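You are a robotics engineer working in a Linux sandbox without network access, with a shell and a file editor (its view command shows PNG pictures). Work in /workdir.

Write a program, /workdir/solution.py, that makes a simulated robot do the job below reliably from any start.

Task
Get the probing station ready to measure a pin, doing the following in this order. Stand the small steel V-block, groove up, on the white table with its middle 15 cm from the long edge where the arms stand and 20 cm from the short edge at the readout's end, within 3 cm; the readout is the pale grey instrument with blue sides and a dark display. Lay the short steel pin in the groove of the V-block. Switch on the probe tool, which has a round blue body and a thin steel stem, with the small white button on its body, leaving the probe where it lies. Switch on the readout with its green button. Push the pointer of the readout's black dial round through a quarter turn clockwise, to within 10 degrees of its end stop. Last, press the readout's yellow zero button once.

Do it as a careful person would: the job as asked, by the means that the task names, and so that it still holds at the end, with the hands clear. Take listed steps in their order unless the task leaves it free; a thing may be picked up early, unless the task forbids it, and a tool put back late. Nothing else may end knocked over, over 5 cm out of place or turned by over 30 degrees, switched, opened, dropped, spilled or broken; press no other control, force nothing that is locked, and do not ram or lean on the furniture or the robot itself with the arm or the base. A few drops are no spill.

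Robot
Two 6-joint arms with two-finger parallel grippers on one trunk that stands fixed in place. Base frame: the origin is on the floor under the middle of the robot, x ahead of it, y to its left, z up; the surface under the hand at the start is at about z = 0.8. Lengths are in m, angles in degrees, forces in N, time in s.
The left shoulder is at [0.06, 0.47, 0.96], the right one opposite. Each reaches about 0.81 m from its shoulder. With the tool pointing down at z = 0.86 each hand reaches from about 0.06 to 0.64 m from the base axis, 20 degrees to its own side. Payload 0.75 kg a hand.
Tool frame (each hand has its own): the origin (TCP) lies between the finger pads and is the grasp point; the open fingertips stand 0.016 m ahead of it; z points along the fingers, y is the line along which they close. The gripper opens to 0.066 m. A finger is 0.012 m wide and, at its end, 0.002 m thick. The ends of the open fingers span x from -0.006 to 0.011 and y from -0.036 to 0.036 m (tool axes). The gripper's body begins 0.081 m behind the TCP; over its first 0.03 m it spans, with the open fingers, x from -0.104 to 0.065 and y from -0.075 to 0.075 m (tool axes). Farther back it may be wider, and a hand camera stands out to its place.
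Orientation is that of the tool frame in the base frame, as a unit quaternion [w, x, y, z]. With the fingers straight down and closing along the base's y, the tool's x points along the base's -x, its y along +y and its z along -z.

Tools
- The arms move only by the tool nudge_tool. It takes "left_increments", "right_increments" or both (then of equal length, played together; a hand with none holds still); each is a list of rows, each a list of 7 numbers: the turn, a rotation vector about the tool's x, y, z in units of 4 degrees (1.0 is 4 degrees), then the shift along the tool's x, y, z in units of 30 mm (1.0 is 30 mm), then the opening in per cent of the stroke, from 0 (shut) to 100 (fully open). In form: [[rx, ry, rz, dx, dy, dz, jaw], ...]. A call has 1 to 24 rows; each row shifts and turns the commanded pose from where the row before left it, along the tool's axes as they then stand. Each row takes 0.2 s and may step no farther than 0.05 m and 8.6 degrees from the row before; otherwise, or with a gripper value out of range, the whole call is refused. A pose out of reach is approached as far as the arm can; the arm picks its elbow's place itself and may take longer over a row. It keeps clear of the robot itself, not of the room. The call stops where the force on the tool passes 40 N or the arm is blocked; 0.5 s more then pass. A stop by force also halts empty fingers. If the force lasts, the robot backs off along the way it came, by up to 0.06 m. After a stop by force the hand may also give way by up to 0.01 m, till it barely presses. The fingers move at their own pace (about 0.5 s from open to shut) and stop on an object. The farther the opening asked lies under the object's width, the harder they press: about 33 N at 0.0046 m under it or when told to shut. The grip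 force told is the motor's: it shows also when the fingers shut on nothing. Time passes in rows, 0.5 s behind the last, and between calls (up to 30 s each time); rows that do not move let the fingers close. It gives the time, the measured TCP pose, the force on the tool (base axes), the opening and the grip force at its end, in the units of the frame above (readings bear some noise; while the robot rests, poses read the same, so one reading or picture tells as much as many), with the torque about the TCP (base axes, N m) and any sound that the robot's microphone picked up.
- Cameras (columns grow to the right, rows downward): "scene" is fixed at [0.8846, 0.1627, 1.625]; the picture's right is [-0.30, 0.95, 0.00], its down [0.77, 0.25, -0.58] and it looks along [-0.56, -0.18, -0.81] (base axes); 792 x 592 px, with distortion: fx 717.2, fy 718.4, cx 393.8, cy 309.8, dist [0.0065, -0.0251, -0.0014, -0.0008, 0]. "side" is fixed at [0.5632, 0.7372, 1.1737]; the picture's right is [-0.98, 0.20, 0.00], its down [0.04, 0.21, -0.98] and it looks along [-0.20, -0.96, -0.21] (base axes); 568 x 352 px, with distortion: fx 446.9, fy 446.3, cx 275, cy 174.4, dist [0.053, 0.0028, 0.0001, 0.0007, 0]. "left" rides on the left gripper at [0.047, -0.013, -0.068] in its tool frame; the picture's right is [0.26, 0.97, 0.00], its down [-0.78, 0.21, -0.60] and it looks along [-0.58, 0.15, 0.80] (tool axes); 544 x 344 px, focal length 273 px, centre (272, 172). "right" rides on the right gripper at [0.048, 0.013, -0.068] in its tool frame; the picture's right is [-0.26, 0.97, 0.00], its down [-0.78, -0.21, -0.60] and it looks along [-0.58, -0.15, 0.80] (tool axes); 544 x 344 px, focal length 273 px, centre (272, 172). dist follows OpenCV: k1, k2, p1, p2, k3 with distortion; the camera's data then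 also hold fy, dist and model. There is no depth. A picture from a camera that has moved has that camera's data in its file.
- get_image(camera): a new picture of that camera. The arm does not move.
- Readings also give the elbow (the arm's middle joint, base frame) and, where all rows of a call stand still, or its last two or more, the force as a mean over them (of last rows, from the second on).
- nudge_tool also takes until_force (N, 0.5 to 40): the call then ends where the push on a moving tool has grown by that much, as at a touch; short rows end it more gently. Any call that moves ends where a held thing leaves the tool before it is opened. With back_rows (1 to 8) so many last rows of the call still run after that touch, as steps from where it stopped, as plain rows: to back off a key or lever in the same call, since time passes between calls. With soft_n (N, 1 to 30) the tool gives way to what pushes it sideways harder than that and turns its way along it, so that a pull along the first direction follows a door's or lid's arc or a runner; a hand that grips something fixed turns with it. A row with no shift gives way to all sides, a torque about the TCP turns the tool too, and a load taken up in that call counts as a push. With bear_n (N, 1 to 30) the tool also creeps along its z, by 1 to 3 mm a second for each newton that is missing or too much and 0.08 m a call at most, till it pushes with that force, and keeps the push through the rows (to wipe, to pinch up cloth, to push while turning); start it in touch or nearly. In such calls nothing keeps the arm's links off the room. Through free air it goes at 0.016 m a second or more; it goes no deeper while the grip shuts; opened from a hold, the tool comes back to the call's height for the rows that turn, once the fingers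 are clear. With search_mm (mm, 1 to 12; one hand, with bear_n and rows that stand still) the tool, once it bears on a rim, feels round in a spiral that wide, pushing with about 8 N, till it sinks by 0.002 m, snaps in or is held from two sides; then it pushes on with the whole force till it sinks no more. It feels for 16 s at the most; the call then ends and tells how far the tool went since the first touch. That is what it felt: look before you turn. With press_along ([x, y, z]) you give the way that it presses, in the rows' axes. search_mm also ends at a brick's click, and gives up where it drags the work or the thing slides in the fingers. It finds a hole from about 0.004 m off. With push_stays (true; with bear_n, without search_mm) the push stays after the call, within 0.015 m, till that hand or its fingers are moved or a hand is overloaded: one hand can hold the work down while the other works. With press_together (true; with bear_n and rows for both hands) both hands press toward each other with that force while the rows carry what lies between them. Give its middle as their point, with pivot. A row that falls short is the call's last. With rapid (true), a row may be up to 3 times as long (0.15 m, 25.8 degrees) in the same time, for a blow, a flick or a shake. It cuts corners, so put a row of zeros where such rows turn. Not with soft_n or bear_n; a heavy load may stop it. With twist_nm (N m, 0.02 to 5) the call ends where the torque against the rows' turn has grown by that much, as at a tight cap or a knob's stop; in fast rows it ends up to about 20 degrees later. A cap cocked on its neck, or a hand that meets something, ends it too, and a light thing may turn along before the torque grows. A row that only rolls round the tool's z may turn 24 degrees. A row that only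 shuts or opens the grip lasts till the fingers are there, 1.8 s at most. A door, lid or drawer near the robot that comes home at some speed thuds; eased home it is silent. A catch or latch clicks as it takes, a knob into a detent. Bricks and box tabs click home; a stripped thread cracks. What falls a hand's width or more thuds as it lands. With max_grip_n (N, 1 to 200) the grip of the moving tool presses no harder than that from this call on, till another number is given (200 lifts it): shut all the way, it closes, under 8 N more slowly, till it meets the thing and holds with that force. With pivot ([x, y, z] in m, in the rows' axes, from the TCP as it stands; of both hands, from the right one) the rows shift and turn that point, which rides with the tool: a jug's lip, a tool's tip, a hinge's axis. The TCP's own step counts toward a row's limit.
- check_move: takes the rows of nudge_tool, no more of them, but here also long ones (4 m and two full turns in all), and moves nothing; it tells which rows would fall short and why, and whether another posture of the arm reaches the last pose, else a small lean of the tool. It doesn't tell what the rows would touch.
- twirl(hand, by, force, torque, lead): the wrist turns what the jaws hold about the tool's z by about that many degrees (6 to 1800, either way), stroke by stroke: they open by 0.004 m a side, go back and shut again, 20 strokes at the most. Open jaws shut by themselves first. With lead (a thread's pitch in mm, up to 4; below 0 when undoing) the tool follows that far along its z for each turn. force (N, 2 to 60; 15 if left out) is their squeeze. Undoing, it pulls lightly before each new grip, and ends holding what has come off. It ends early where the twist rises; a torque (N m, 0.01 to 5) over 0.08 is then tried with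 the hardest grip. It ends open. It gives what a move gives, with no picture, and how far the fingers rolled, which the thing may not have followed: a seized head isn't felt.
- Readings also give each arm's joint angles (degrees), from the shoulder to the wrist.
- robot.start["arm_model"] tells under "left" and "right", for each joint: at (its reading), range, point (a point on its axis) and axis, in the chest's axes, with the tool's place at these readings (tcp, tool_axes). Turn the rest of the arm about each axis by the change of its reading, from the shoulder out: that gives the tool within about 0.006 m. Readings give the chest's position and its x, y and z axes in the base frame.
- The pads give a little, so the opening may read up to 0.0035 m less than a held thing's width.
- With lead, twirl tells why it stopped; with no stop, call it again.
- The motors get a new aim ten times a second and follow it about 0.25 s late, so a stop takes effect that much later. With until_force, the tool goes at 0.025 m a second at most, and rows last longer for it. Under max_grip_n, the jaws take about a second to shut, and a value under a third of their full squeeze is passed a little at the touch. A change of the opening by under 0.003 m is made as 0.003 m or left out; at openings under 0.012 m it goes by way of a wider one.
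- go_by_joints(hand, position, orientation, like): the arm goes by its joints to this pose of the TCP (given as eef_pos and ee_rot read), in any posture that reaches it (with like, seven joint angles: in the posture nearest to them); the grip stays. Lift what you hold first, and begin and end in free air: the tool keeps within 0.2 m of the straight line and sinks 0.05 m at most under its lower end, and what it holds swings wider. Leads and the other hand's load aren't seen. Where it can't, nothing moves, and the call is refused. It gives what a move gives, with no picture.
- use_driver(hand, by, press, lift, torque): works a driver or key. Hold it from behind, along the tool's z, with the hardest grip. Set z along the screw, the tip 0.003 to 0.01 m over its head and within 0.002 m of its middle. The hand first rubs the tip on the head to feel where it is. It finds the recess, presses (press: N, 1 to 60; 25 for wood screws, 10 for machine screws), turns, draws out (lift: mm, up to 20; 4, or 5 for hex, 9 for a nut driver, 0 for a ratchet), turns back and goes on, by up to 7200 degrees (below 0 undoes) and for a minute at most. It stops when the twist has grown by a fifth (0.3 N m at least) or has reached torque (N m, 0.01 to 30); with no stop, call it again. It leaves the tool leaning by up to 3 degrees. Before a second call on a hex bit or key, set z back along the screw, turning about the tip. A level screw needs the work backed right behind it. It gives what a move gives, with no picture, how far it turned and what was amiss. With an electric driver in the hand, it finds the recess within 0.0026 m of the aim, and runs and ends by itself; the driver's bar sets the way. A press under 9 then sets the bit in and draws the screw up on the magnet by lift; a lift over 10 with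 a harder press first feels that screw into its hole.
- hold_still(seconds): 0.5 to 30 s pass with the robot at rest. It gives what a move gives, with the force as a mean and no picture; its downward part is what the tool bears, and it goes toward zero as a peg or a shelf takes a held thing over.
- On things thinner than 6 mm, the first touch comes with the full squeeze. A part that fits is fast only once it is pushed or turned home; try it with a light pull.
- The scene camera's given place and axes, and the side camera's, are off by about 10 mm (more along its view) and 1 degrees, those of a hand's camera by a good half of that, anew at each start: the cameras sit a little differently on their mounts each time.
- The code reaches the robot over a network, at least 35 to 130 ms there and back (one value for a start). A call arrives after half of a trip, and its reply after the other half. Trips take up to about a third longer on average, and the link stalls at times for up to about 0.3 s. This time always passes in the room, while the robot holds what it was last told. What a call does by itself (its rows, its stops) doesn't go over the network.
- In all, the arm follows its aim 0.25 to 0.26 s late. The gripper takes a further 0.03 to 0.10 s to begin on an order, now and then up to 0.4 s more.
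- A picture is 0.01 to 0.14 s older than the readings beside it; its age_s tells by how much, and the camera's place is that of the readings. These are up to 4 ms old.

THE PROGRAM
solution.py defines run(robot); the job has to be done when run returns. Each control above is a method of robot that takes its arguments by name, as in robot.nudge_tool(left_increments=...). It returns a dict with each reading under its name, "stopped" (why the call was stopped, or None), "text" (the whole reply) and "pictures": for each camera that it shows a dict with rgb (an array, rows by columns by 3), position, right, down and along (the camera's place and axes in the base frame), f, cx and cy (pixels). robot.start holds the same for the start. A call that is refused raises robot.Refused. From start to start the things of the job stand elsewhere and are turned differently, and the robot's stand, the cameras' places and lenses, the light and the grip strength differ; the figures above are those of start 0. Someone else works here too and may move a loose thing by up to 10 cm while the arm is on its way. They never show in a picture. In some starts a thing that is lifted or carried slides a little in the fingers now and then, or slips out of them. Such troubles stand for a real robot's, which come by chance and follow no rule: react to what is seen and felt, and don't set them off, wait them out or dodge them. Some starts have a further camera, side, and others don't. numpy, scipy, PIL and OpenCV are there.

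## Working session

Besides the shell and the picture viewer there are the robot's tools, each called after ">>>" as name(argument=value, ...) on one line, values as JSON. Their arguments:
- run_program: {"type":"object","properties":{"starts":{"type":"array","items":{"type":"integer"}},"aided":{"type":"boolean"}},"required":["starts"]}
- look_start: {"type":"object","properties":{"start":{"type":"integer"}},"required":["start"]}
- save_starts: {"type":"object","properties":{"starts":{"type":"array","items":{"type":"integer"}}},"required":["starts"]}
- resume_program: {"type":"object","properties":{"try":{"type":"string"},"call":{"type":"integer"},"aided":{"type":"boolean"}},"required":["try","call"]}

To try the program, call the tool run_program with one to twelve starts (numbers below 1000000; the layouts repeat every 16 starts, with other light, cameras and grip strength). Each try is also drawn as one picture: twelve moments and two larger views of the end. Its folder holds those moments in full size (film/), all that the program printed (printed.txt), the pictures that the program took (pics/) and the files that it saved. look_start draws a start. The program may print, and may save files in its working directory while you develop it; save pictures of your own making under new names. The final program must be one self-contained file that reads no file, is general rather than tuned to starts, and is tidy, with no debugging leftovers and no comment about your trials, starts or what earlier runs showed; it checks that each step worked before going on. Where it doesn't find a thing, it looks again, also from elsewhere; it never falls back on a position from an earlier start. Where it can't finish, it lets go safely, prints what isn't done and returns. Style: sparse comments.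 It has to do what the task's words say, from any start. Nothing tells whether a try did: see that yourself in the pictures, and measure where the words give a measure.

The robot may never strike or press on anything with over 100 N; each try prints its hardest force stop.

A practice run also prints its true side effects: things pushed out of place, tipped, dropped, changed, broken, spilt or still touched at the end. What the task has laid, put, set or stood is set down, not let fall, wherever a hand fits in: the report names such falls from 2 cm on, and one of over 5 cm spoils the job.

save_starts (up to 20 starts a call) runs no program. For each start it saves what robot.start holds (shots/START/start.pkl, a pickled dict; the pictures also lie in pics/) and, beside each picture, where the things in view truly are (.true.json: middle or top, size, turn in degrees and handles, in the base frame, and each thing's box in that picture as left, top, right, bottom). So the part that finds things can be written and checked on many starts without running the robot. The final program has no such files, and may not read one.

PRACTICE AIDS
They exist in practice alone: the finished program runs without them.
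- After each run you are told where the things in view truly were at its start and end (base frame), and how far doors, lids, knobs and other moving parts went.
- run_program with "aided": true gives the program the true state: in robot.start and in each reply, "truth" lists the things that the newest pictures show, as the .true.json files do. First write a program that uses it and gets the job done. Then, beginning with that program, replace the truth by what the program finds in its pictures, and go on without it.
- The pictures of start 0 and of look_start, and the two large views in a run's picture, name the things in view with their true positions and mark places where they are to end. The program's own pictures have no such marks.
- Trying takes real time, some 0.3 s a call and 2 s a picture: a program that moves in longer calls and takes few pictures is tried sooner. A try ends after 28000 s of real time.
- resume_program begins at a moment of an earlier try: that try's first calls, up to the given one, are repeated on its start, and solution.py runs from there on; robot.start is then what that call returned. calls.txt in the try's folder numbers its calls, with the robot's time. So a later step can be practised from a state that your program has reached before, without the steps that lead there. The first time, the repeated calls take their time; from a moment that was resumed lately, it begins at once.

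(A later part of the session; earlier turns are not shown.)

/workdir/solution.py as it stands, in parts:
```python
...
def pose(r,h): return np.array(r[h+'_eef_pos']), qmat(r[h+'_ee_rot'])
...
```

>>> run_program(starts=[4])

```text
start 4: the program ran to its end; ended at 86 s after 62 calls; force stops 0; side effects: none; picture: runs/003_start4/film.png
truly, at the start (base frame, m): vee block middle [0.411, -0.122, 0.816], turned 148.0 degrees; table readout end top [0.38, -0.08, 0.8], turned -90.0 degrees; steel dowel pin middle [0.32, -0.05, 0.804], turned -90.0 degrees; probe power button middle [0.526, 0.19, 0.865], slid to -0.0 (shut 0.0, open 0.002); readout power button middle [0.647, 0.191, 0.918], slid to -0.0 (shut 0.0, open 0.002); readout mode dial middle [0.652, 0.078, 0.924], turned to 0.0 degrees (shut 0.0, open 90.0); readout zero button middle [0.647, 0.143, 0.918], slid to -0.0 (shut 0.0, open 0.002); probe roller middle [0.365, 0.19, 0.832], turned to -0.0 degrees (shut 0.0, open 360.0); marker pen middle [0.35, -0.5, 0.809], turned -90.0 degrees; masking tape middle [0.35, -0.35, 0.812], turned -90.0 degrees; probe tool middle [0.452, 0.19, 0.832], turned -90.0 degrees; reference ball middle [0.53, -0.3, 0.844], turned -90.0 degrees
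truly, at the end (base frame, m): vee block middle [0.411, -0.122, 0.816], turned 148.0 degrees; table readout end top [0.38, -0.08, 0.8], turned -90.0 degrees; steel dowel pin middle [0.32, -0.05, 0.804], turned -90.0 degrees; probe power button middle [0.526, 0.19, 0.865], slid to -0.0 (shut 0.0, open 0.002); readout power button middle [0.647, 0.191, 0.918], slid to -0.0 (shut 0.0, open 0.002); readout mode dial middle [0.652, 0.078, 0.924], turned to 0.0 degrees (shut 0.0, open 90.0); readout zero button middle [0.647, 0.143, 0.918], slid to -0.0 (shut 0.0, open 0.002); marker pen middle [0.35, -0.5, 0.809], turned -90.0 degrees; masking tape middle [0.35, -0.35, 0.812], turned -90.0 degrees; probe roller middle [0.365, 0.19, 0.832], turned to -0.0 degrees (shut 0.0, open 360.0); reference ball middle [0.53, -0.3, 0.844], turned -90.0 degrees
truly, parts that move: probe power button slides from 0 (shut) to 2 (open) mm: -0 at the start, -0 to -0 on the way, -0 at the end; readout power button slides from 0 (shut) to 2 (open) mm: -0 at the start, -0 to -0 on the way, -0 at the end; readout mode dial turns from 0 (shut) to 90 (open) degrees: 0 at the start, 0 to 0 on the way, 0 at the end; readout zero button slides from 0 (shut) to 2 (open) mm: -0 at the start, -0 to -0 on the way, -0 at the end; probe roller turns from 0 (shut) to 360 (open) degrees: -0 at the start, -0 to -0 on the way, -0 at the end; bench supply switch turns from 0 (shut) to 90 (open) degrees: 90 at the start, 90 to 90 on the way, 90 at the end
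 53.65  4.04 98.99 52.87] err [-0.23  0.45 -0.01  0.06 -0.06 -0.12] chk 0.13 dp [ 1.6 -0.8 -3.9] [2.6, 2.7, 4.6] None
right all-1 cmd [45.92 32.39 47.65 -3.96 90.99 44.87] err [0.23 2.82 0.83 0.12 0.46 0.39] chk 0.05 dp [ -2.4   1.2 -31.3] [0.9, 1.1, -6.7] None
right wait cmd [45.92 32.39 47.65 -3.96 90.99 44.87] err [0.22 2.75 0.59 0.03 0.36 0.36] chk 0.07 dp [ -1.4   1.6 -29.3] [-0.6, 1.4, -6.3] None
right all1 cmd [51.92 36.39 53.65  4.04 98.99 52.87] err [-0.17  0.12  0.13 -0.21 -0.65 -0.33] chk 0.12 dp [ 2.9  0.1 -2.1] [2.8, 2.9, 4.7] None
right wait cmd [51.92 36.39 53.65  4.04 98.99 52.87] err [-0.17  0.16  0.22 -0.1  -0.54 -0.32] chk 0.14 dp [ 2.2 -0.2 -2.8] [1.9, 1.3, 3.8] None
right alt-1 cmd [45.92 36.39 47.65  4.04 90.99 52.87] err [ 0.18  0.57  0.55 -0.17  0.65 -0.18] chk 0.04 dp [-3.3 -1.8 -8.6] [-17.6, -18.0, -7.1] None
right wait cmd [45.92 36.39 47.65  4.04 90.99 52.87] err [ 0.1   0.56  0.42 -0.04  0.46 -0.13] chk 0.1 dp [-2.4 -1.2 -7.7] [-17.1, -17.2, -5.6] None
right alt1 cmd [51.92 32.39 53.65 -3.96 98.99 44.87] err [-0.09  3.05 -0.52  0.06  0.02  0.24] chk 0.11 dp [  2.4   2.2 -23.8] [16.6, 18.3, 2.0] None
right wait cmd [51.92 32.39 53.65 -3.96 98.99 44.87] err [-0.05  3.01 -0.49 -0.1   0.21  0.14] chk 0.14 dp [  2.1   1.5 -23.4] [13.5, 16.7, 0.3] None
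right step cmd [51.62 32.69 53.35 -3.66 98.69 45.17] err [ 0.23  2.61  0.18 -0.32 -0.01 -0.04] chk 0.06 dp [ -0.1   1.2 -23.4] [18.6, 25.3, 6.2] None
right step cmd [51.32 32.99 53.05 -3.36 98.39 45.47] err [ 0.17  2.38  0.34 -0.08  0.4  -0.43] chk 0.21 dp [ -1.7  -0.2 -22.1] [-3.3, -2.9, -6.4] None
right step cmd [51.02 33.29 52.75 -3.06 98.09 45.77] err [ 0.19  1.99  0.73 -0.09 -0.13 -0.27] chk 0.05 dp [ -1.5   0.2 -20.9] [6.2, 9.6, 0.8] None
right step cmd [50.72 33.59 52.45 -2.76 97.79 46.07] err [ 0.26  1.67  0.97 -0.16 -0.16 -0.07] chk 0.08 dp [ -2.4  -0.2 -19.4] [-0.8, 0.3, -2.8] None
right step cmd [50.42 33.89 52.15 -2.46 97.49 46.37] err [ 0.06  1.37  1.09  0.08 -0.13 -0.03] chk 0.06 dp [ -2.1  -1.3 -17.4] [-8.9, -9.5, -5.8] None
right step cmd [50.12 34.19 51.85 -2.16 97.19 46.67] err [ 0.18  0.93  1.35 -0.17 -0.06 -0.27] chk 0.2 dp [ -3.1  -2.1 -14.9] [-8.2, -10.0, -5.1] None
right step cmd [49.82 34.49 51.55 -1.86 96.89 46.97] err [ 0.05  0.71  0.77  0.14  0.35 -0.28] chk 0.07 dp [ -2.8  -1.9 -10.1] [-14.1, -16.4, -6.4] None
right step cmd [49.52 34.79 51.25 -1.56 96.59 47.27] err [ 0.23  0.51  0.9  -0.27  0.16 -0.13] chk 0.14 dp [-2.9 -1.7 -9. ] [-10.0, -11.6, -4.0] None
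```

```bash
cd /workdir; ls runs/003_start4; head -40 runs/003_start4/printed.txt | cut -c1-170
```

```text
calls.txt
film
film.png
fr.pkl
pics
printed.txt
solution.py
left base cmd [48.91 34.37 50.67  0.03 94.97 48.87] err [ 0.13  0.44  0.61 -0.07  0.26  0.01] chk 0.04 dp [-2.3  1.3 -7.1] [-16.2, 17.1, -5.0] None
left all1 cmd [51.91 36.37 53.67  4.03 98.97 52.87] err [-0.09  0.28  0.06 -0.3  -0.41 -0.02] chk 0.06 dp [ 2.2  0.1 -3. ] [1.9, 0.0, 4.3] None
left wait cmd [51.91 36.37 53.67  4.03 98.97 52.87] err [-0.09  0.36  0.13 -0.19 -0.33 -0.01] chk 0.15 dp [ 1.6  0.3 -3.9] [-2.3, 3.8, 2.1] None
left all-1 cmd [45.91 32.37 47.67 -3.97 90.97 44.87] err [ 0.31  2.93  0.62 -0.05  0.55  0.34] chk 0.03 dp [ -2.3  -1.6 -31.2] [0.5, -0.1, -5.7] None
left wait cmd [45.91 32.37 47.67 -3.97 90.97 44.87] err [ 0.29  2.82  0.61 -0.05  0.36  0.32] chk 0.08 dp [ -1.7  -1.9 -30. ] [1.8, -2.7, -4.9] None
left all1 cmd [51.91 36.37 53.67  4.03 98.97 52.87] err [-0.1   0.38 -0.28 -0.37 -0.07 -0.01] chk 0.05 dp [ 2.5  0.3 -2. ] [2.3, -1.3, 5.1] None
left wait cmd [51.91 36.37 53.67  4.03 98.97 52.87] err [-0.14  0.42 -0.11 -0.2  -0.14 -0.05] chk 0.14 dp [ 2.1  0.4 -3.2] [1.5, -1.2, 4.3] None
left alt-1 cmd [45.91 36.37 47.67  4.03 90.97 52.87] err [ 0.16  0.64  0.22 -0.11  0.67 -0.07] chk 0.08 dp [-2.6  1.1 -7.4] [-17.3, 17.6, -6.6] None
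left wait cmd [45.91 36.37 47.67  4.03 90.97 52.87] err [ 0.13  0.6   0.2  -0.05  0.47 -0.1 ] chk 0.17 dp [-2.1  0.6 -6.9] [-16.2, 15.9, -4.7] None
left alt1 cmd [51.91 32.37 53.67 -3.97 98.97 44.87] err [-0.13  2.94 -0.46  0.22  0.07  0.32] chk 0.19 dp [  2.   -2.  -23.1] [13.7, -16.8, 0.8] None
left wait cmd [51.91 32.37 53.67 -3.97 98.97 44.87] err [-0.13  2.76 -0.07  0.22  0.01  0.1 ] chk 0.1 dp [  1.3  -1.1 -23.5] [17.7, -21.4, 4.5] None
left step cmd [51.61 32.67 53.37 -3.67 98.67 45.17] err [ 0.13  2.45  0.23  0.08  0.32 -0.11] chk 0.12 dp [ -1.4  -0.5 -22.2] [-0.2, 0.5, -5.2] None
left step cmd [51.31 32.97 53.07 -3.37 98.37 45.47] err [ 0.14  2.21  0.37 -0.11  0.05 -0.33] chk 0.12 dp [ -0.8  -0.4 -21. ] [11.0, -14.3, 2.9] None
left step cmd [51.01 33.27 52.77 -3.07 98.07 45.77] err [ 0.22  1.82  0.82 -0.25 -0.04 -0.25] chk 0.12 dp [ -1.7   0.5 -19.8] [6.5, -8.0, 0.4] None
left step cmd [50.71 33.57 52.47 -2.77 97.77 46.07] err [ 0.23  1.5   0.76 -0.16  0.21 -0.13] chk 0.07 dp [ -2.6   0.9 -16.8] [-7.7, 9.8, -4.6] None
left step cmd [50.41 33.87 52.17 -2.47 97.47 46.37] err [ 0.25  1.17  0.97 -0.17 -0.03 -0.1 ] chk 0.06 dp [ -2.7   0.8 -15. ] [-8.8, 10.4, -5.2] None
left step cmd [50.11 34.17 51.87 -2.17 97.17 46.67] err [0.18 0.87 0.51 0.05 0.27 0.07] chk 0.06 dp [ -2.7   0.4 -10.1] [-9.3, 10.7, -3.6] None
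left step cmd [49.81 34.47 51.57 -1.87 96.87 46.97] err [ 0.12  0.54  0.75  0.04  0.3  -0.34] chk 0.12 dp [-2.9  1.6 -8.5] [-14.2, 16.0, -5.8] None
left step cmd [49.51 34.77 51.27 -1.57 96.57 47.27] err [ 0.18  0.54  0.48 -0.11  0.55 -0.18] chk 0.15 dp [-3.   1.6 -7. ] [-15.0, 17.4, -5.3] None
left base cmd [30.84 26.5  67.41 -0.9  41.13  1.23] err [ 0.13  2.8   0.06 -0.12  0.2   0.05] chk 0.06 dp [  1.5  -2.3 -31.7] [21.1, -13.8, 2.0] None
left all1 cmd [33.84 28.5  70.41  3.1  45.13  5.23] err [-0.22  0.72 -0.01  0.16 -0.17 -0.45] chk 0.1 dp [ 1.8  1.1 -7.2] [4.3, -1.7, 2.4] None
left wait cmd [33.84 28.5  70.41  3.1  45.13  5.23] err [-0.2   0.82 -0.16  0.23  0.11 -0.43] chk 0.15 dp [ 1.4  0.9 -7.8] [1.0, -0.4, 3.0] None
left all-1 cmd [27.84 24.5  64.41 -4.9  37.13 -2.77] err [0.11 2.78 0.8  0.26 0.4  0.22] chk 0.11 dp [  1.9  -3.  -38.7] [0.8, -1.6, -5.6] None
left wait cmd [27.84 24.5  64.41 -4.9  37.13 -2.77] err [0.08 2.67 0.65 0.23 0.26 0.13] chk 0.06 dp [  2.5  -2.9 -35.9] [9.0, -5.6, -2.4] None
left all1 cmd [33.84 28.5  70.41  3.1  45.13  5.23] err [-0.14  0.18  0.17 -0.16 -0.16  0.02] chk 0.15 dp [ 1.   1.6 -2.9] [2.7, -0.5, 6.0] None
left wait cmd [33.84 28.5  70.41  3.1  45.13  5.23] err [-0.18  0.34  0.18  0.01  0.02 -0.07] chk 0.07 dp [ 0.6  1.8 -5. ] [-4.2, 4.3, 1.7] None
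left alt-1 cmd [27.84 28.5  64.41  3.1  37.13  5.23] err [ 0.19  0.31  0.9  -0.1   0.24  0.07] chk 0.12 dp [ -3.1  -0.6 -11.3] [-18.9, 10.1, -3.3] None
left wait cmd [27.84 28.5  64.41  3.1  37.13  5.23] err [ 0.21  0.39  0.74 -0.25  0.21  0.29] chk 0.13 dp [ -2.5  -0.8 -10.9] [-16.5, 9.9, -3.8] None
left alt1 cmd [33.84 24.5  70.41 -4.9  45.13 -2.77] err [-0.18  2.74 -0.04  0.13 -0.29  0.38] chk 0.14 dp [  3.8  -0.7 -28.2] [19.0, -12.0, 0.3] None
left wait cmd [33.84 24.5  70.41 -4.9  45.13 -2.77] err [-0.18  2.58  0.21  0.14 -0.35  0.  ] chk 0.17 dp [  3.1  -0.3 -28.1] [16.7, -11.4, -0.3] None
left step cmd [33.54 24.8  70.11 -4.6  44.83 -2.47] err [ 0.15  2.27  0.49 -0.3   0.09  0.16] chk 0.1 dp [ -0.1  -0.9 -27.9] [9.8, -6.9, -0.5] None
left step cmd [33.24 25.1  69.81 -4.3  44.53 -2.17] err [ 0.06  1.91  0.76  0.2   0.32 -0.25] chk 0.11 dp [ -1.8  -0.1 -26.7] [-5.3, 2.5, -5.5] None
left step cmd [32.94 25.4  69.51 -4.   44.23 -1.87] err [ 0.18  1.6   0.63  0.    0.54 -0.33] chk 0.1 dp [ -2.5  -0.5 -23. ] [-4.7, 2.7, -3.4] None
left step cmd [32.64 25.7  69.21 -3.7  43.93 -1.57] err [ 0.19  1.26  0.99 -0.09  0.1  -0.06] chk 0.13 dp [ -2.8  -0.3 -21.1] [-5.4, 3.0, -3.0] None
left step cmd [32.34 26.   68.91 -3.4  43.63 -1.27] err [ 0.12  1.    0.73  0.1   0.45 -0.25] chk 0.06 dp [ -2.9   0.1 -17.3] [-12.3, 6.8, -4.2] None
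left step cmd [32.04 26.3  68.61 -3.1  43.33 -0.97] err [ 0.25  0.63  0.94 -0.28  0.15 -0.39] chk 0.08 dp [ -3.3  -0.3 -14.2] [-12.3, 6.6, -2.9] None
left step cmd [31.74 26.6  68.31 -2.8  43.03 -0.67] err [ 0.2   0.44  0.77 -0.23  0.34 -0.24] chk 0.11 dp [ -3.2   0.1 -11.2] [-16.3, 10.2, -4.4] None
left step cmd [31.44 26.9  68.01 -2.5  42.73 -0.37] err [ 0.22  0.49  0.51 -0.37  0.64  0.23] chk 0.09 dp [ -3.    0.2 -10.5] [-17.1, 10.1, -3.2] None
right base cmd [48.92 34.39 50.65  0.04 94.99 48.87] err [-0.09  0.28  0.84 -0.07  0.18  0.02] chk 0.1 dp [-1.2 -3.  -6.9] [-16.2, -19.2, -7.1] None
right all1 cmd [51.92 36.39 53.65  4.04 98.99 52.87] err [-0.21  0.36 -0.29  0.01 -0.17 -0.1 ] chk 0.06 dp [ 2.5  0.2 -1.9] [3.2, 2.2, 4.6] None
```

```bash
cd /workdir; cat > dev/arm.py <<'E'
import cv2
import numpy as np
from scipy.spatial.transform import Rotation

UP = np.array([0.0, 0.0, 1.0])
TIP = 0.016
OPEN = 0.066


def rot(vector):
    return cv2.Rodrigues(np.asarray(vector, float))[0]


def rotvec(R):
    return Rotation.from_matrix(R).as_rotvec()


def about_z(angle):
    return rot(UP * angle)


def heading(angle):
    return np.array([np.cos(angle), np.sin(angle), 0.0])


def wrap(angle, period=2 * np.pi):
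    return (angle + period / 2) % period - period / 2


def attitude(yaw, tilt=0.0, roll=0.0):
    """Fingers down, leaning toward `yaw` by `tilt`, then rolled about themselves."""
    return about_z(yaw) @ rot([0, -tilt, 0]) @ np.diag([-1.0, 1.0, -1.0]) @ about_z(roll)


class Kinematics:
    JOINTS = [0, 1, 3, 4, 5, 6]

    def __init__(self, start, side):
        model, chest = start["arm_model"][side], np.array(start["chest position"])
        self.q0 = np.radians(model["at"])[self.JOINTS]
        self.limits = np.radians(model["range"])[self.JOINTS]
        self.points = np.array(model["point"])[self.JOINTS] + chest
        self.axes = np.array(model["axis"])[self.JOINTS]
        self.axes /= np.linalg.norm(self.axes, axis=1)[:, None]
        self.p0 = np.array(model["tcp"]) + chest
        self.R0 = Rotation.from_matrix(np.array(model["tool_axes"]).T).as_matrix()
        self.shoulder = self.points[1]

    def forward(self, q, jacobian=False):
        R, t, axes, points = np.eye(3), np.zeros(3), [], []
        for axis, point, angle in zip(self.axes, self.points, q - self.q0):
            axes.append(R @ axis)
            points.append(R @ point + t)
            turn = rot(axis * angle)
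            t, R = t + R @ (point - turn @ point), R @ turn
        p = R @ self.p0 + t
        if not jacobian:
            return p, R @ self.R0
        axes = np.array(axes)
        return p, R @ self.R0, np.vstack([np.cross(axes, p - np.array(points)).T, axes.T])

    def inverse(self, p, R, q):
        """Joints near q for the pose, and what is left of the distance to it."""
        q = q.copy()
        for _ in range(40):
            at, turned, J = self.forward(q, True)
            error = np.r_[p - at, 0.2 * rotvec(R @ turned.T)]
            if np.linalg.norm(error) < 2e-5:
                break
            J[3:] *= 0.2
            step = np.linalg.solve(J.T @ J + 1e-5 * np.eye(6), J.T @ error)
            q = np.clip(q + step * min(1.0, 0.4 / np.abs(step).max()), *self.limits.T)
        return q, np.linalg.norm(error)

    def solve(self, p, R):
        """Elbow-up joints for the pose, or None."""
        ahead = p - 0.2 * R[:, 2] - self.shoulder
        was = self.points[4] - self.shoulder
        turn = wrap(np.arctan2(ahead[1], ahead[0]) - np.arctan2(was[1], was[0]))
        q = np.r_[self.q0[0] + turn * self.axes[0, 2], np.radians([35, 65, 0, 70, 0])]
        local = self.forward(q)[1].T @ R
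        spin = np.arctan2(local[1, 0] - local[0, 1], local[0, 0] + local[1, 1])
        spin *= np.sign(self.axes[5] @ self.R0[:, 2])
        for q[5] in (spin, -np.sign(spin) * 2.8):
            found, miss = self.inverse(p, R, q)
            if miss < 2e-4:
                return found
            if abs(spin) < 2.2:
                break
        return None


class Arm:
    """Moves one arm along joint paths, leading each joint by its friction lag."""

    def __init__(self, robot, side):
        self.robot, self.side = robot, side
        self.kin = Kinematics(robot.start, side)
        # reading minus command while a joint turns forward, and backward
        self.lag = np.radians([[-0.15, 0.4, -0.05, -0.15, -0.2, -0.2],
                               [0.2, 2.8, 0.75, 0.1, 0.45, 0.25]])
        self.jaw = 100.0
        self.read(robot.start)
        self.command = self.q.copy()
        self.synced = False

    def read(self, reply):
        side = self.side
        w, x, y, z = reply[side + "_ee_rot"]
        self.p = np.array(reply[side + "_eef_pos"])
        self.R = Rotation.from_quat([x, y, z, w]).as_matrix()
        self.opening = reply[side + "_opening"]
        self.force = np.array(reply[side + "_contact_force"])
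        angles = np.radians(reply[side + "_joint angles"])[Kinematics.JOINTS]
        self.q = self.kin.inverse(self.p, self.R, angles)[0]
        self.reply = reply

    def lead(self, target, at, command):
        step = target - at
        moves = np.abs(step) > np.radians([0.05, 0.08, 0.08, 0.15, 0.15, 0.3])
        led = target - np.where(step > 0, self.lag[0], self.lag[1])
        return np.where(moves, target, at), np.where(moves, led, command), np.sign(step) * moves

    def learn(self, before, direction):
        for j in np.flatnonzero(direction):
            k = int(direction[j] < 0)
            change = self.q[j] - self.command[j] - self.lag[k, j]
            if abs(change) < np.radians(1.5):
                self.lag[k, j] += 0.7 * change
                self.lag[1 - k, j] += 0.35 * change
        self.lag[1] = np.maximum(self.lag[1], self.lag[0])

    def send(self, commands, **options):
        rows, (p, R) = [], self.kin.forward(self.command)
        for command in commands:
            p1, R1 = self.kin.forward(command)
            turn = rotvec(R.T @ R1)
            parts = int(max(np.linalg.norm(p1 - p) / 0.045, np.linalg.norm(turn) / 0.14)) + 1
            for _ in range(parts):
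                row = np.r_[np.degrees(turn) / 4, R.T @ (p1 - p) / 0.03] / parts
                rows.append(([float(v) for v in row] + [self.jaw], command))
                R = R @ rot(turn / parts)
            p = p1
        self.heard = ""
        for i in range(0, len(rows), 24):
            batch = rows[i:i + 24]
            self.read(self.robot.nudge_tool(**{self.side + "_increments": [r for r, _ in batch]}, **options))
            self.heard += self.reply["text"]
            if self.reply["stopped"]:
                self.command, self.synced = self.q.copy(), False
                return False
        self.command = commands[-1].copy()
        return True

    def follow(self, path, free=True, **options):
        at, command, commands = self.q.copy(), self.command, []
        direction = np.zeros(6)
        for target in path:
            was = at
            at, command, turning = self.lead(target, at, command)
            if not commands:
                commands.append(command - (at - was))
            commands.append(command)
            direction = np.where(turning != 0, turning, direction)
        before = self.q
        done = self.send(commands + [command], **options)
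        if done and free:
            self.learn(before, direction)
        return done

    def line(self, p, R=None, speed=0.08, **options):
        R = self.R if R is None else R
        turn = rotvec(self.R.T @ R)
        rows = int(max(np.linalg.norm(p - self.p) / (0.2 * speed), np.linalg.norm(turn) / 0.12)) + 1
        q, path = self.q, []
        for s in np.arange(1, rows + 1) / rows:
            q = self.kin.inverse(self.p + s * (p - self.p), self.R @ rot(s * turn), q)[0]
            path.append(q)
        return self.follow(path, **options)

    def reach(self, p, R=None, speed=0.08, within=0.001):
        R = self.R if R is None else R
        for _ in range(5):
            if not self.line(p, R, speed):
                return False
            if np.linalg.norm(self.p - p) < within:
                break
        return True

    def travel(self, p, R):
        """Free-air move by the joints; it also renews the commanded pose."""
        q = self.kin.solve(p, R)
        command = self.lead(q, self.q, q - self.lag.mean(0))[1]
        p, R = self.kin.forward(command)
        x, y, z, w = Rotation.from_matrix(R).as_quat()
        self.read(self.robot.go_by_joints(hand=self.side, position=[float(v) for v in p],
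                                          orientation=[float(v) for v in (w, x, y, z)],
                                          like=[float(v) for v in np.insert(np.degrees(command), 2, 0.0)]))
        self.command, self.synced = command, True

    def grip(self, width, **options):
        self.jaw = float(np.clip(100 * width / OPEN, 0, 100))
        return self.send([self.command] * 3, **options)
E
cat > dev/dbg.py <<'E'

import pickle
np.set_printoptions(precision=4, suppress=True, linewidth=200)
LOG=[]
def snap(robot,arm,tag,cam=None):
    r=robot.get_image(camera=cam or arm.side)
    pic=r['pictures'][cam or arm.side]
    LOG.append(dict(tag=tag,cam=cam or arm.side,pic=pic,truth=r.get('truth'),side=arm.side,p=arm.p,R=arm.R,q=arm.q,opening=arm.opening))
def dump():
    pickle.dump(LOG,open('log.pkl','wb'))
def things(r):
    t=r['truth']
    if isinstance(t,dict): t=t['things']
    return {x['name']:x for x in t}
def show(tag,a,p=None):
    print(tag,a.side,'p',a.p,'err',None if p is None else ((a.p-p)*1000).round(1),'q',np.degrees(a.q).round(1),'F',a.force,'op',a.opening,a.reply['stopped'] or '',[l for l in a.reply['text'].split('\n') if not l.startswith(('left','right','chest','time'))])
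E
cat dev/arm.py dev/dbg.py > solution.py; cat >> solution.py <<'E'
def run(robot):
    T=things(robot.start)
    L,Rr=Arm(robot,'left'),Arm(robot,'right')
    D=np.radians
    try:
        L.travel(np.array([0.3,0.47,1.15]),attitude(0))
        a=Rr
        c=np.array(T['vee block']['centre']); yaw=wrap(D(T['vee block']['yaw']+90)-0.8,np.pi)+0.8
        R=attitude(yaw)
        a.travel(c+[0,0,0.17],R); show('t',a,c+[0,0,0.17])
        for h in (0.16,0.10,0.06,0.04):
            a.reach(c+[0,0,h],R); show('blk',a,c+[0,0,h]); snap(robot,a,'blk')
        a.reach(c+[0,0,0.09],R); show('up',a,c+[0,0,0.09])
        for y2 in (yaw-1.57,yaw-0.8):
            a.reach(c+[0,0,0.05],attitude(y2)); snap(robot,a,'blk')
        c=np.array(T['steel dowel pin']['centre']); R=attitude(0)
        a.reach(c+[0,0,0.12],R)
        for h in (0.12,0.06,0.025):
            a.reach(c+[0,0,h],R); show('pin',a,c+[0,0,h]); snap(robot,a,'pin')
        a.reach(c+[0,0,0.15],R)
        a.travel(np.array([0.3,-0.47,1.15]),attitude(0))
        a=L
        c=np.array(T['probe power button']['handles'][0]); R=attitude(0,D(5))
        a.travel(c+[0,0,0.13],R)
        for h in (0.10,0.05):
            a.reach(c+[0,0,h],R); show('probe',a,c+[0,0,h]); snap(robot,a,'probe')
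        a.grip(0); a.reach(c+[0,0,0.03],R); snap(robot,a,'probe shut')
        a.reach(c+[-0.05,0,0.13],R); a.grip(OPEN)
        for n in ('readout power button','readout zero button','readout mode dial'):
            c=np.array(T[n]['handles'][0]); d=c-a.kin.shoulder; az=np.arctan2(d[1],d[0])
            R=attitude(az,D(48),D(168))
            if n=='readout power button': a.travel(c+[0,0,0.10]-0.04*heading(az),R)
            for h,b in ((0.08,0.04),(0.03,0.02)):
                p=c+[0,0,h]-b*heading(az)
                a.reach(p,R); show(n,a,p); snap(robot,a,n)
        a.grip(0); p=c+[0,0,0.015]-0.035*heading(az); a.reach(p,R); snap(robot,a,'dial shut'); snap(robot,a,'dial shut','scene'); snap(robot,a,'dial shut','side')
        p=np.array([0.40,0.06,1.0]); a.reach(p+[0.1,0,0],R); a.travel(p,attitude(0)); a.reach(p,attitude(0)); show('pose',a,p)
        Rr.travel(np.array([0.40,-0.12,1.0]),attitude(D(90),D(50))); show('r',Rr)
        Rr.reach(np.array([0.40,-0.01,1.0]),attitude(D(90),D(55))); show('r',Rr); snap(robot,Rr,'fingers')
        print(np.degrees(L.lag),np.degrees(Rr.lag))
    finally:
        dump()
E
sed -i 's/p=np.array(\[0.40,0.06,1.0\]); a.reach/p=np.array([0.40,0.06,0.98]); a.reach/' solution.py
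```

```text
(no output)
```

>>> run_program(starts=[0], aided=true)

```text
start 0: the program ran to its end; ended at 145 s after 119 calls; force stops 0; side effects: none; picture: runs/004_start0/film.png
truly, at the start (base frame, m): vee block middle [0.428, -0.11, 0.816], turned 175.0 degrees; table readout end top [0.38, -0.08, 0.8], turned -90.0 degrees; steel dowel pin middle [0.32, -0.05, 0.804], turned -90.0 degrees; probe power button middle [0.526, 0.19, 0.865], slid to -0.0 (shut 0.0, open 0.002); readout power button middle [0.647, 0.191, 0.918], slid to -0.0 (shut 0.0, open 0.002); readout mode dial middle [0.652, 0.078, 0.924], turned to 0.0 degrees (shut 0.0, open 90.0); readout zero button middle [0.647, 0.143, 0.918], slid to -0.0 (shut 0.0, open 0.002); probe roller middle [0.365, 0.19, 0.832], turned to -0.0 degrees (shut 0.0, open 360.0); eraser middle [0.3, -0.17, 0.806], turned -90.0 degrees; probe tool middle [0.452, 0.19, 0.832], turned -90.0 degrees; masking tape middle [0.35, -0.35, 0.812], turned -90.0 degrees
truly, at the end (base frame, m): vee block middle [0.428, -0.11, 0.816], turned 175.0 degrees; table readout end top [0.38, -0.08, 0.8], turned -90.0 degrees; steel dowel pin middle [0.32, -0.05, 0.804], turned -90.0 degrees; probe power button middle [0.526, 0.19, 0.865], slid to -0.0 (shut 0.0, open 0.002); readout power button middle [0.647, 0.191, 0.918], slid to -0.0 (shut 0.0, open 0.002); readout mode dial middle [0.652, 0.078, 0.924], turned to 0.0 degrees (shut 0.0, open 90.0); readout zero button middle [0.647, 0.143, 0.918], slid to -0.0 (shut 0.0, open 0.002); probe roller middle [0.365, 0.19, 0.832], turned to -0.0 degrees (shut 0.0, open 360.0); probe tool middle [0.452, 0.19, 0.832], turned -90.0 degrees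; eraser middle [0.3, -0.17, 0.806], turned -90.0 degrees; probe readout middle [0.68, 0.12, 0.857], turned -90.0 degrees; reference ball middle [0.53, -0.3, 0.844], turned -90.0 degrees; masking tape middle [0.35, -0.35, 0.812], turned -90.0 degrees
truly, parts that move: probe power button slides from 0 (shut) to 2 (open) mm: -0 at the start, -0 to -0 on the way, -0 at the end; readout power button slides from 0 (shut) to 2 (open) mm: -0 at the start, -0 to -0 on the way, -0 at the end; readout mode dial turns from 0 (shut) to 90 (open) degrees: 0 at the start, 0 to 0 on the way, 0 at the end; readout zero button slides from 0 (shut) to 2 (open) mm: -0 at the start, -0 to -0 on the way, -0 at the end; probe roller turns from 0 (shut) to 360 (open) degrees: -0 at the start, -0 to -0 on the way, -0 at the end
2.3 -8.8] op 0.066  []
blk right p [ 0.4279 -0.1108  0.8756] err [-0.1 -0.8 -0.4] q [ 44.4  37.   70.2  -0.1  73.  -40.4] F [-13.9 -12.6   0.7] op 0.066  []
blk right p [ 0.4286 -0.1098  0.8563] err [0.6 0.2 0.3] q [ 44.4  38.2  71.8  -0.   69.6 -40.6] F [18.8 17.4 -2.2] op 0.066  []
up right p [ 0.4286 -0.1087  0.9076] err [0.6 1.3 1.6] q [ 44.5  35.4  66.8  -0.   77.7 -40.3] F [15.1 16.8  0.4] op 0.066  []
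pin right p [ 0.3195 -0.0502  0.9247] err [-0.5 -0.2  0.7] q [58.2 29.7 73.1  0.2 77.  58.3] F [ -9.5 -13.7  -1.3] op 0.066  []
pin right p [ 0.3204 -0.0486  0.8664] err [0.4 1.4 2.4] q [58.3 33.4 78.5  0.1 67.5 58.1] F [10.9 17.1 -2.1] op 0.066  []
pin right p [ 0.3194 -0.0511  0.8279] err [-0.6 -1.1 -1.1] q [58.2 36.6 80.7  0.1 62.9 58.5] F [2.2 1.7 4.5] op 0.066  []
probe left p [0.5262 0.1893 0.9673] err [ 0.2 -0.7  0.3] q [32.1 37.3 52.1 -2.8 86.4 32.3] F [11.4 -8.  -2.1] op 0.066  []
probe left p [0.5254 0.1903 0.9168] err [-0.6  0.3 -0.2] q [32.  38.2 60.2 -2.8 77.8 32.2] F [ 20.1 -13.3   0.4] op 0.066  []
readout power button left p [0.6107 0.2079 0.999 ] err [-0.2 -0.3 -1. ] q [  25.4   23.1   82.3    0.1   26.7 -168.2] F [-13.5   8.2  -2.1] op 0.066  []
readout power button left p [0.6295 0.1992 0.9502] err [ 0.6 -0.4  0.2] q [  25.4   29.9   81.1    0.2   20.6 -168.6] F [17.1 -9.  -3.8] op 0.066  []
readout zero button left p [0.6119 0.1628 0.9998] err [-0.2  0.3 -0.2] q [  29.2   27.3   75.4   -0.5   29.4 -168. ] F [-17.2  11.2  -2.2] op 0.066  []
readout zero button left p [0.6303 0.1526 0.9499] err [ 0.8 -0.1 -0.1] q [  29.2   34.2   73.7   -0.9   23.8 -167.4] F [-20.2  12.8  -1.2] op 0.066  []
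readout mode dial left p [0.6182 0.0993 1.0089] err [-0.4 -0.8 -0.1] q [  33.6   35.4   59.9    0.1   36.5 -168.2] F [-21.5  14.5  -4.8] op 0.066  []
readout mode dial left p [0.635  0.0898 0.9587] err [-0.3  0.8 -0.3] q [  33.4   42.1   57.4    0.1   32.7 -168.4] F [-23.3  15.6  -2.8] op 0.066  []
pose left p [0.4011 0.0577 0.9816] err [ 1.1 -2.3  1.6] q [50.4 38.6 46.9  0.1 93.9 50.5] F [-18.4  21.8  -8.2] op 0.0  []
r right p [ 0.3995 -0.1216  0.9999] err None q [ 30.1  10.9 101.5  55.3  53.2 -89.5] F [2.5 0.1 5.8] op 0.066  []
r right p [ 0.3998 -0.01    0.9995] err None q [ 41.1  22.3  87.4  59.7  45.7 -83.6] F [-5.8 -6.9  2.1] op 0.066  []
[[-0.2629  0.0898  0.5416 -0.0299 -0.2342 -0.3596]
 [ 0.0908  2.6528  1.03    0.0181  0.2493 -0.0306]] [[-0.1482  0.3655 -0.2469 -0.5475  0.004   0.3284]
 [ 0.1541  2.8576  0.4212 -0.1002  0.3806  0.3616]]
```

```bash
cd /workdir; cat > dev/sheet.py <<'E'
import pickle,sys,cv2,numpy as np
def sheet(ims,cols=3,scale=1.0,out='/workdir/pics/a.png'):
    h=max(i.shape[0] for i in ims); w=max(i.shape[1] for i in ims)
    ims=[np.pad(i,((0,h-i.shape[0]),(0,w-i.shape[1]),(0,0))) for i in ims]
    while len(ims)%cols: ims.append(np.zeros_like(ims[0]))
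    S=np.vstack([np.hstack(ims[i:i+cols]) for i in range(0,len(ims),cols)])
    cv2.imwrite(out,cv2.resize(S,None,fx=scale,fy=scale,interpolation=cv2.INTER_AREA if scale<1 else cv2.INTER_CUBIC))
def lab(im,t):
    im=np.ascontiguousarray(im); cv2.putText(im,t,(3,12),0,0.45,(0,255,0),1); return im
if __name__=='__main__':
    L=pickle.load(open(sys.argv[1]+'/log.pkl','rb'))
    idx=eval('list('+sys.argv[2]+')') if len(sys.argv)>2 else range(len(L))
    ims=[lab(cv2.resize(L[i]['pic']['rgb'][:,:,::-1],(544,344)),f"{i} {L[i]['tag']}") for i in idx]
    sheet(ims,int(sys.argv[3]) if len(sys.argv)>3 else 3,float(sys.argv[4]) if len(sys.argv)>4 else 1,sys.argv[5] if len(sys.argv)>5 else '/workdir/pics/a.png')
E
python3 dev/sheet.py runs/004_start0 'range(12)'; python3 dev/sheet.py runs/004_start0 'range(12,22)' 3 1 pics/b.png
```

```text
(no output)
```

View /workdir/pics/a.png

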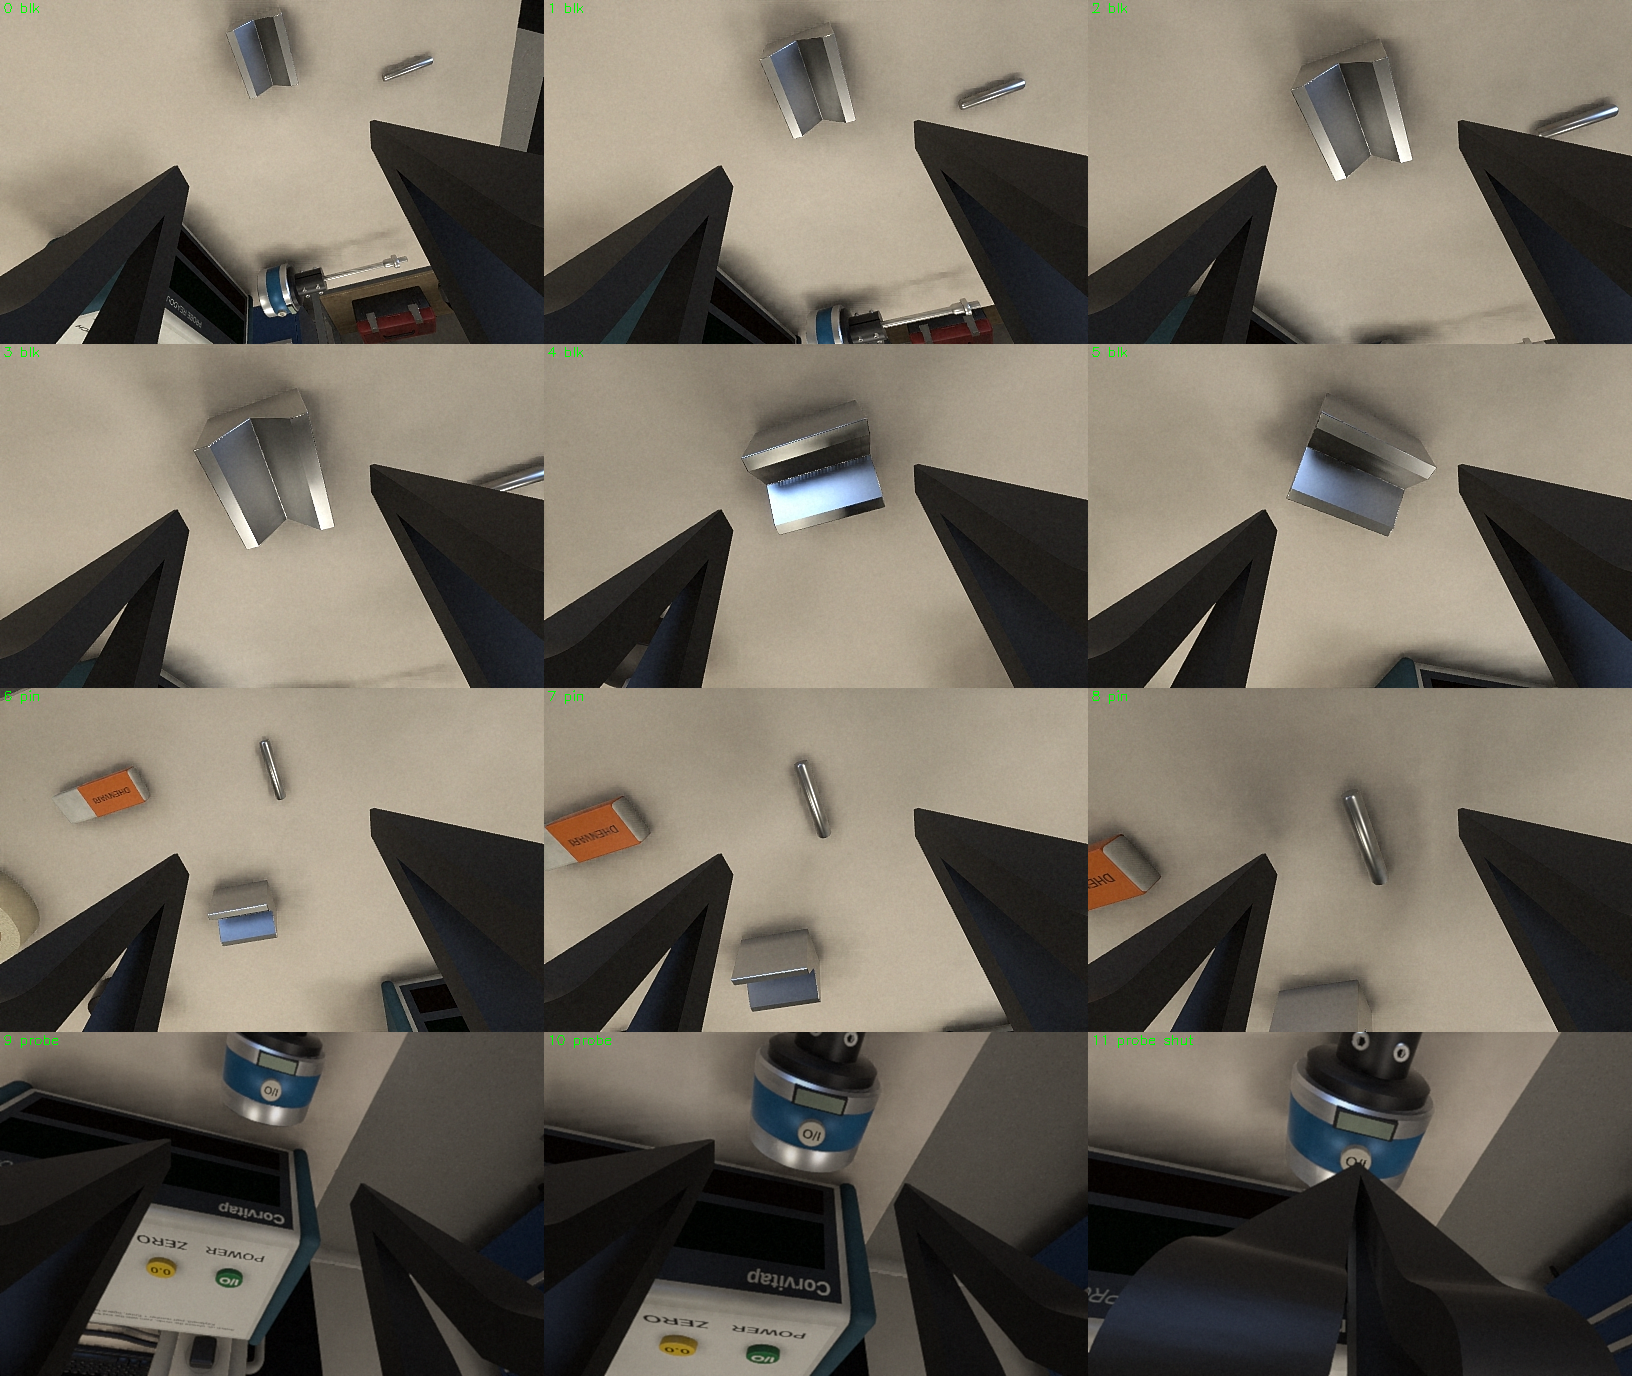

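View /workdir/pics/b.png

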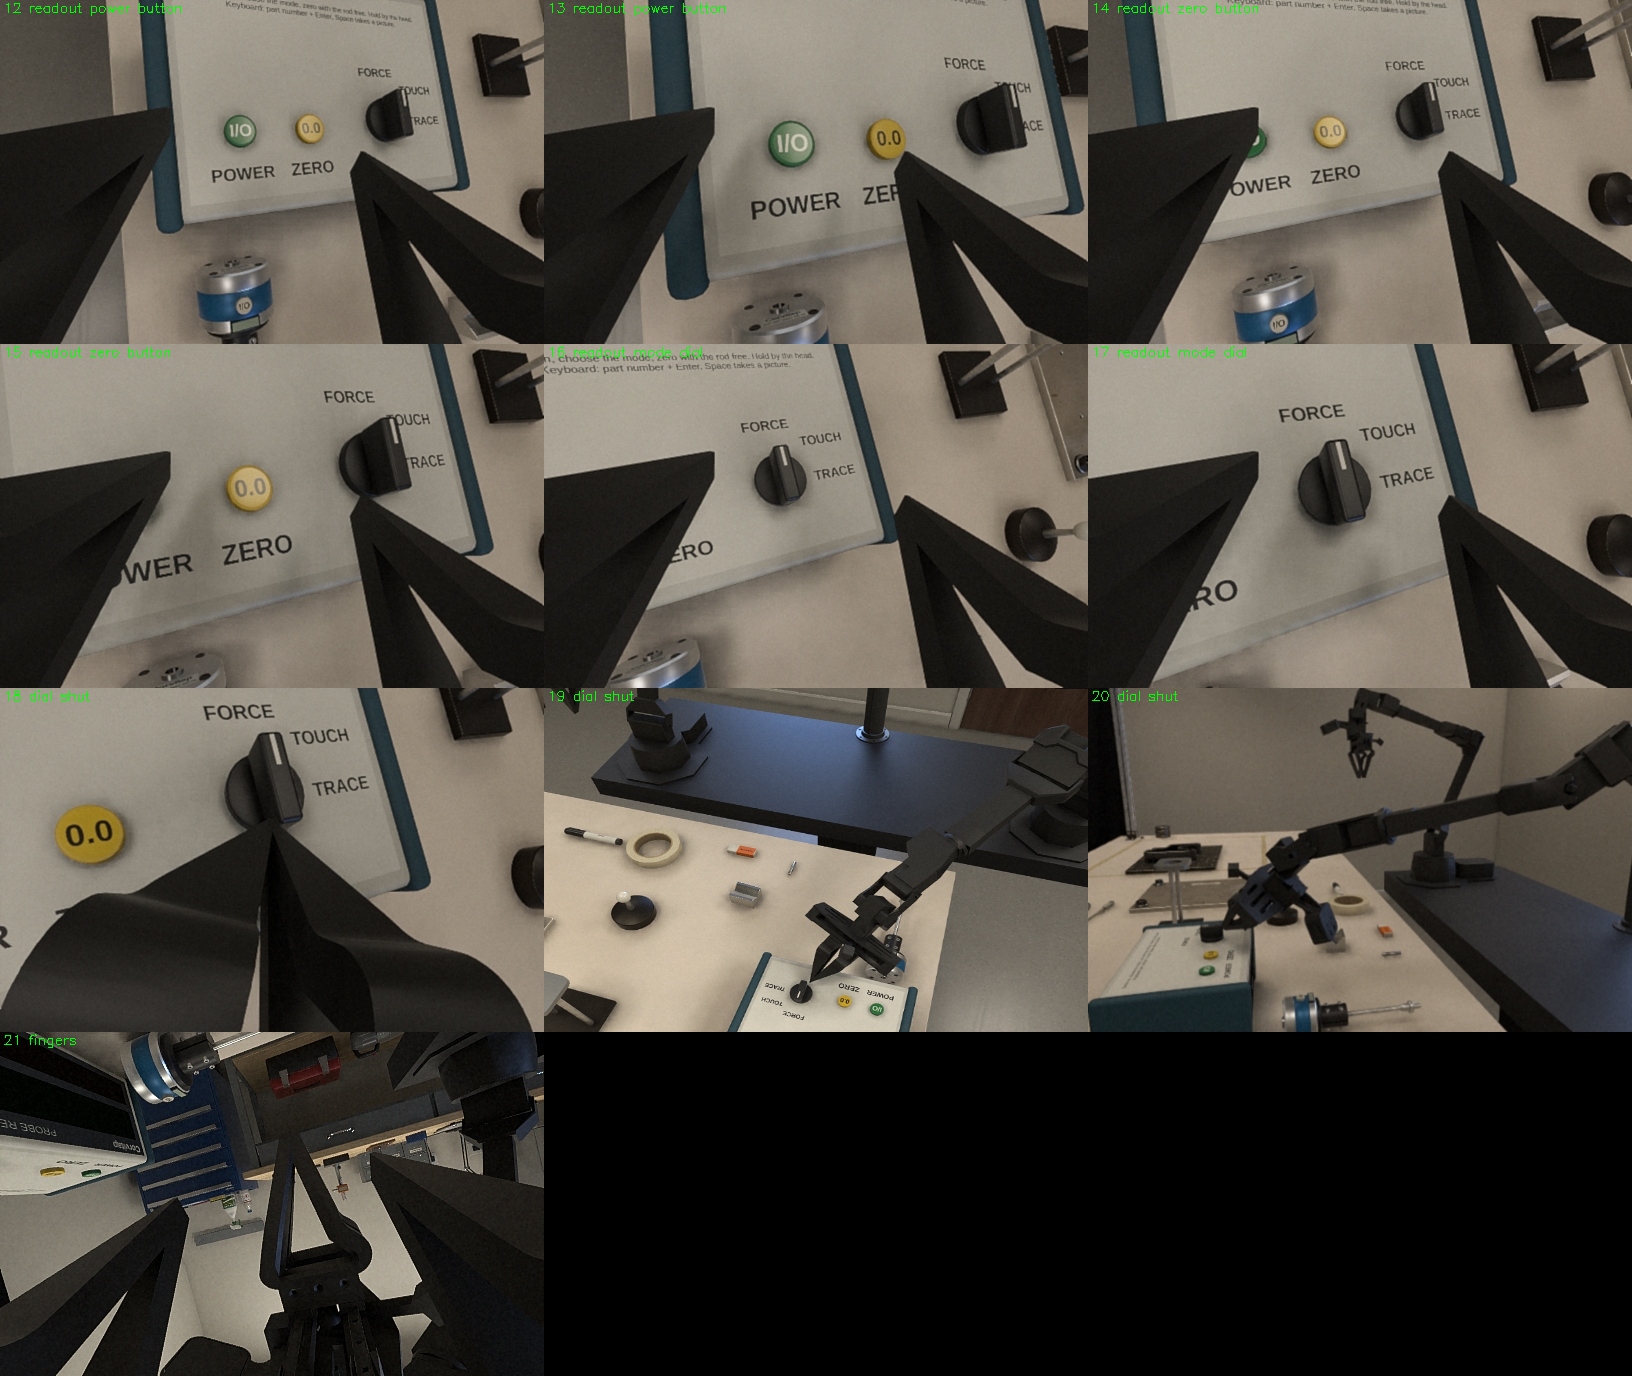

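```bash
cd /workdir; python3 - <<'E'
import pickle,cv2,numpy as np,sys
sys.path.insert(0,'dev'); from sheet import *
L=pickle.load(open('runs/004_start0/log.pkl','rb'))
def crop(i,x,y,w=130,h=100,g=0.6,s=4):
    im=L[i]['pic']['rgb'][y:y+h,x:x+w,::-1]
    im=(255*(im/255.)**g).astype(np.uint8)
    return lab(cv2.resize(im,(520,400),interpolation=cv2.INTER_CUBIC),f'{i} {x},{y} x{520/w}')
sheet([crop(21,230,80,g=0.45),crop(21,130,140,g=0.45),crop(21,340,100,g=0.45),crop(15,310,60),crop(18,200,35,156,120),crop(20,90,200),crop(10,200,40),crop(11,205,55),crop(3,180,35,234,180,g=1)])
for i in (3,10,17): 
    print([ (t['name'],t.get('box')) for t in L[i]['truth'] if 'box' in t])
print([t for t in L[17]['truth'] if t['name']=='probe readout'])
E
```

```text
[]
[]
[]
[{'name': 'probe readout', 'centre': [0.68, 0.12, 0.857], 'size': [0.24, 0.17, 0.115], 'yaw': -90.0, 'tilt': 0, 'foot_top_z': [0.8, 0.915]}]
```

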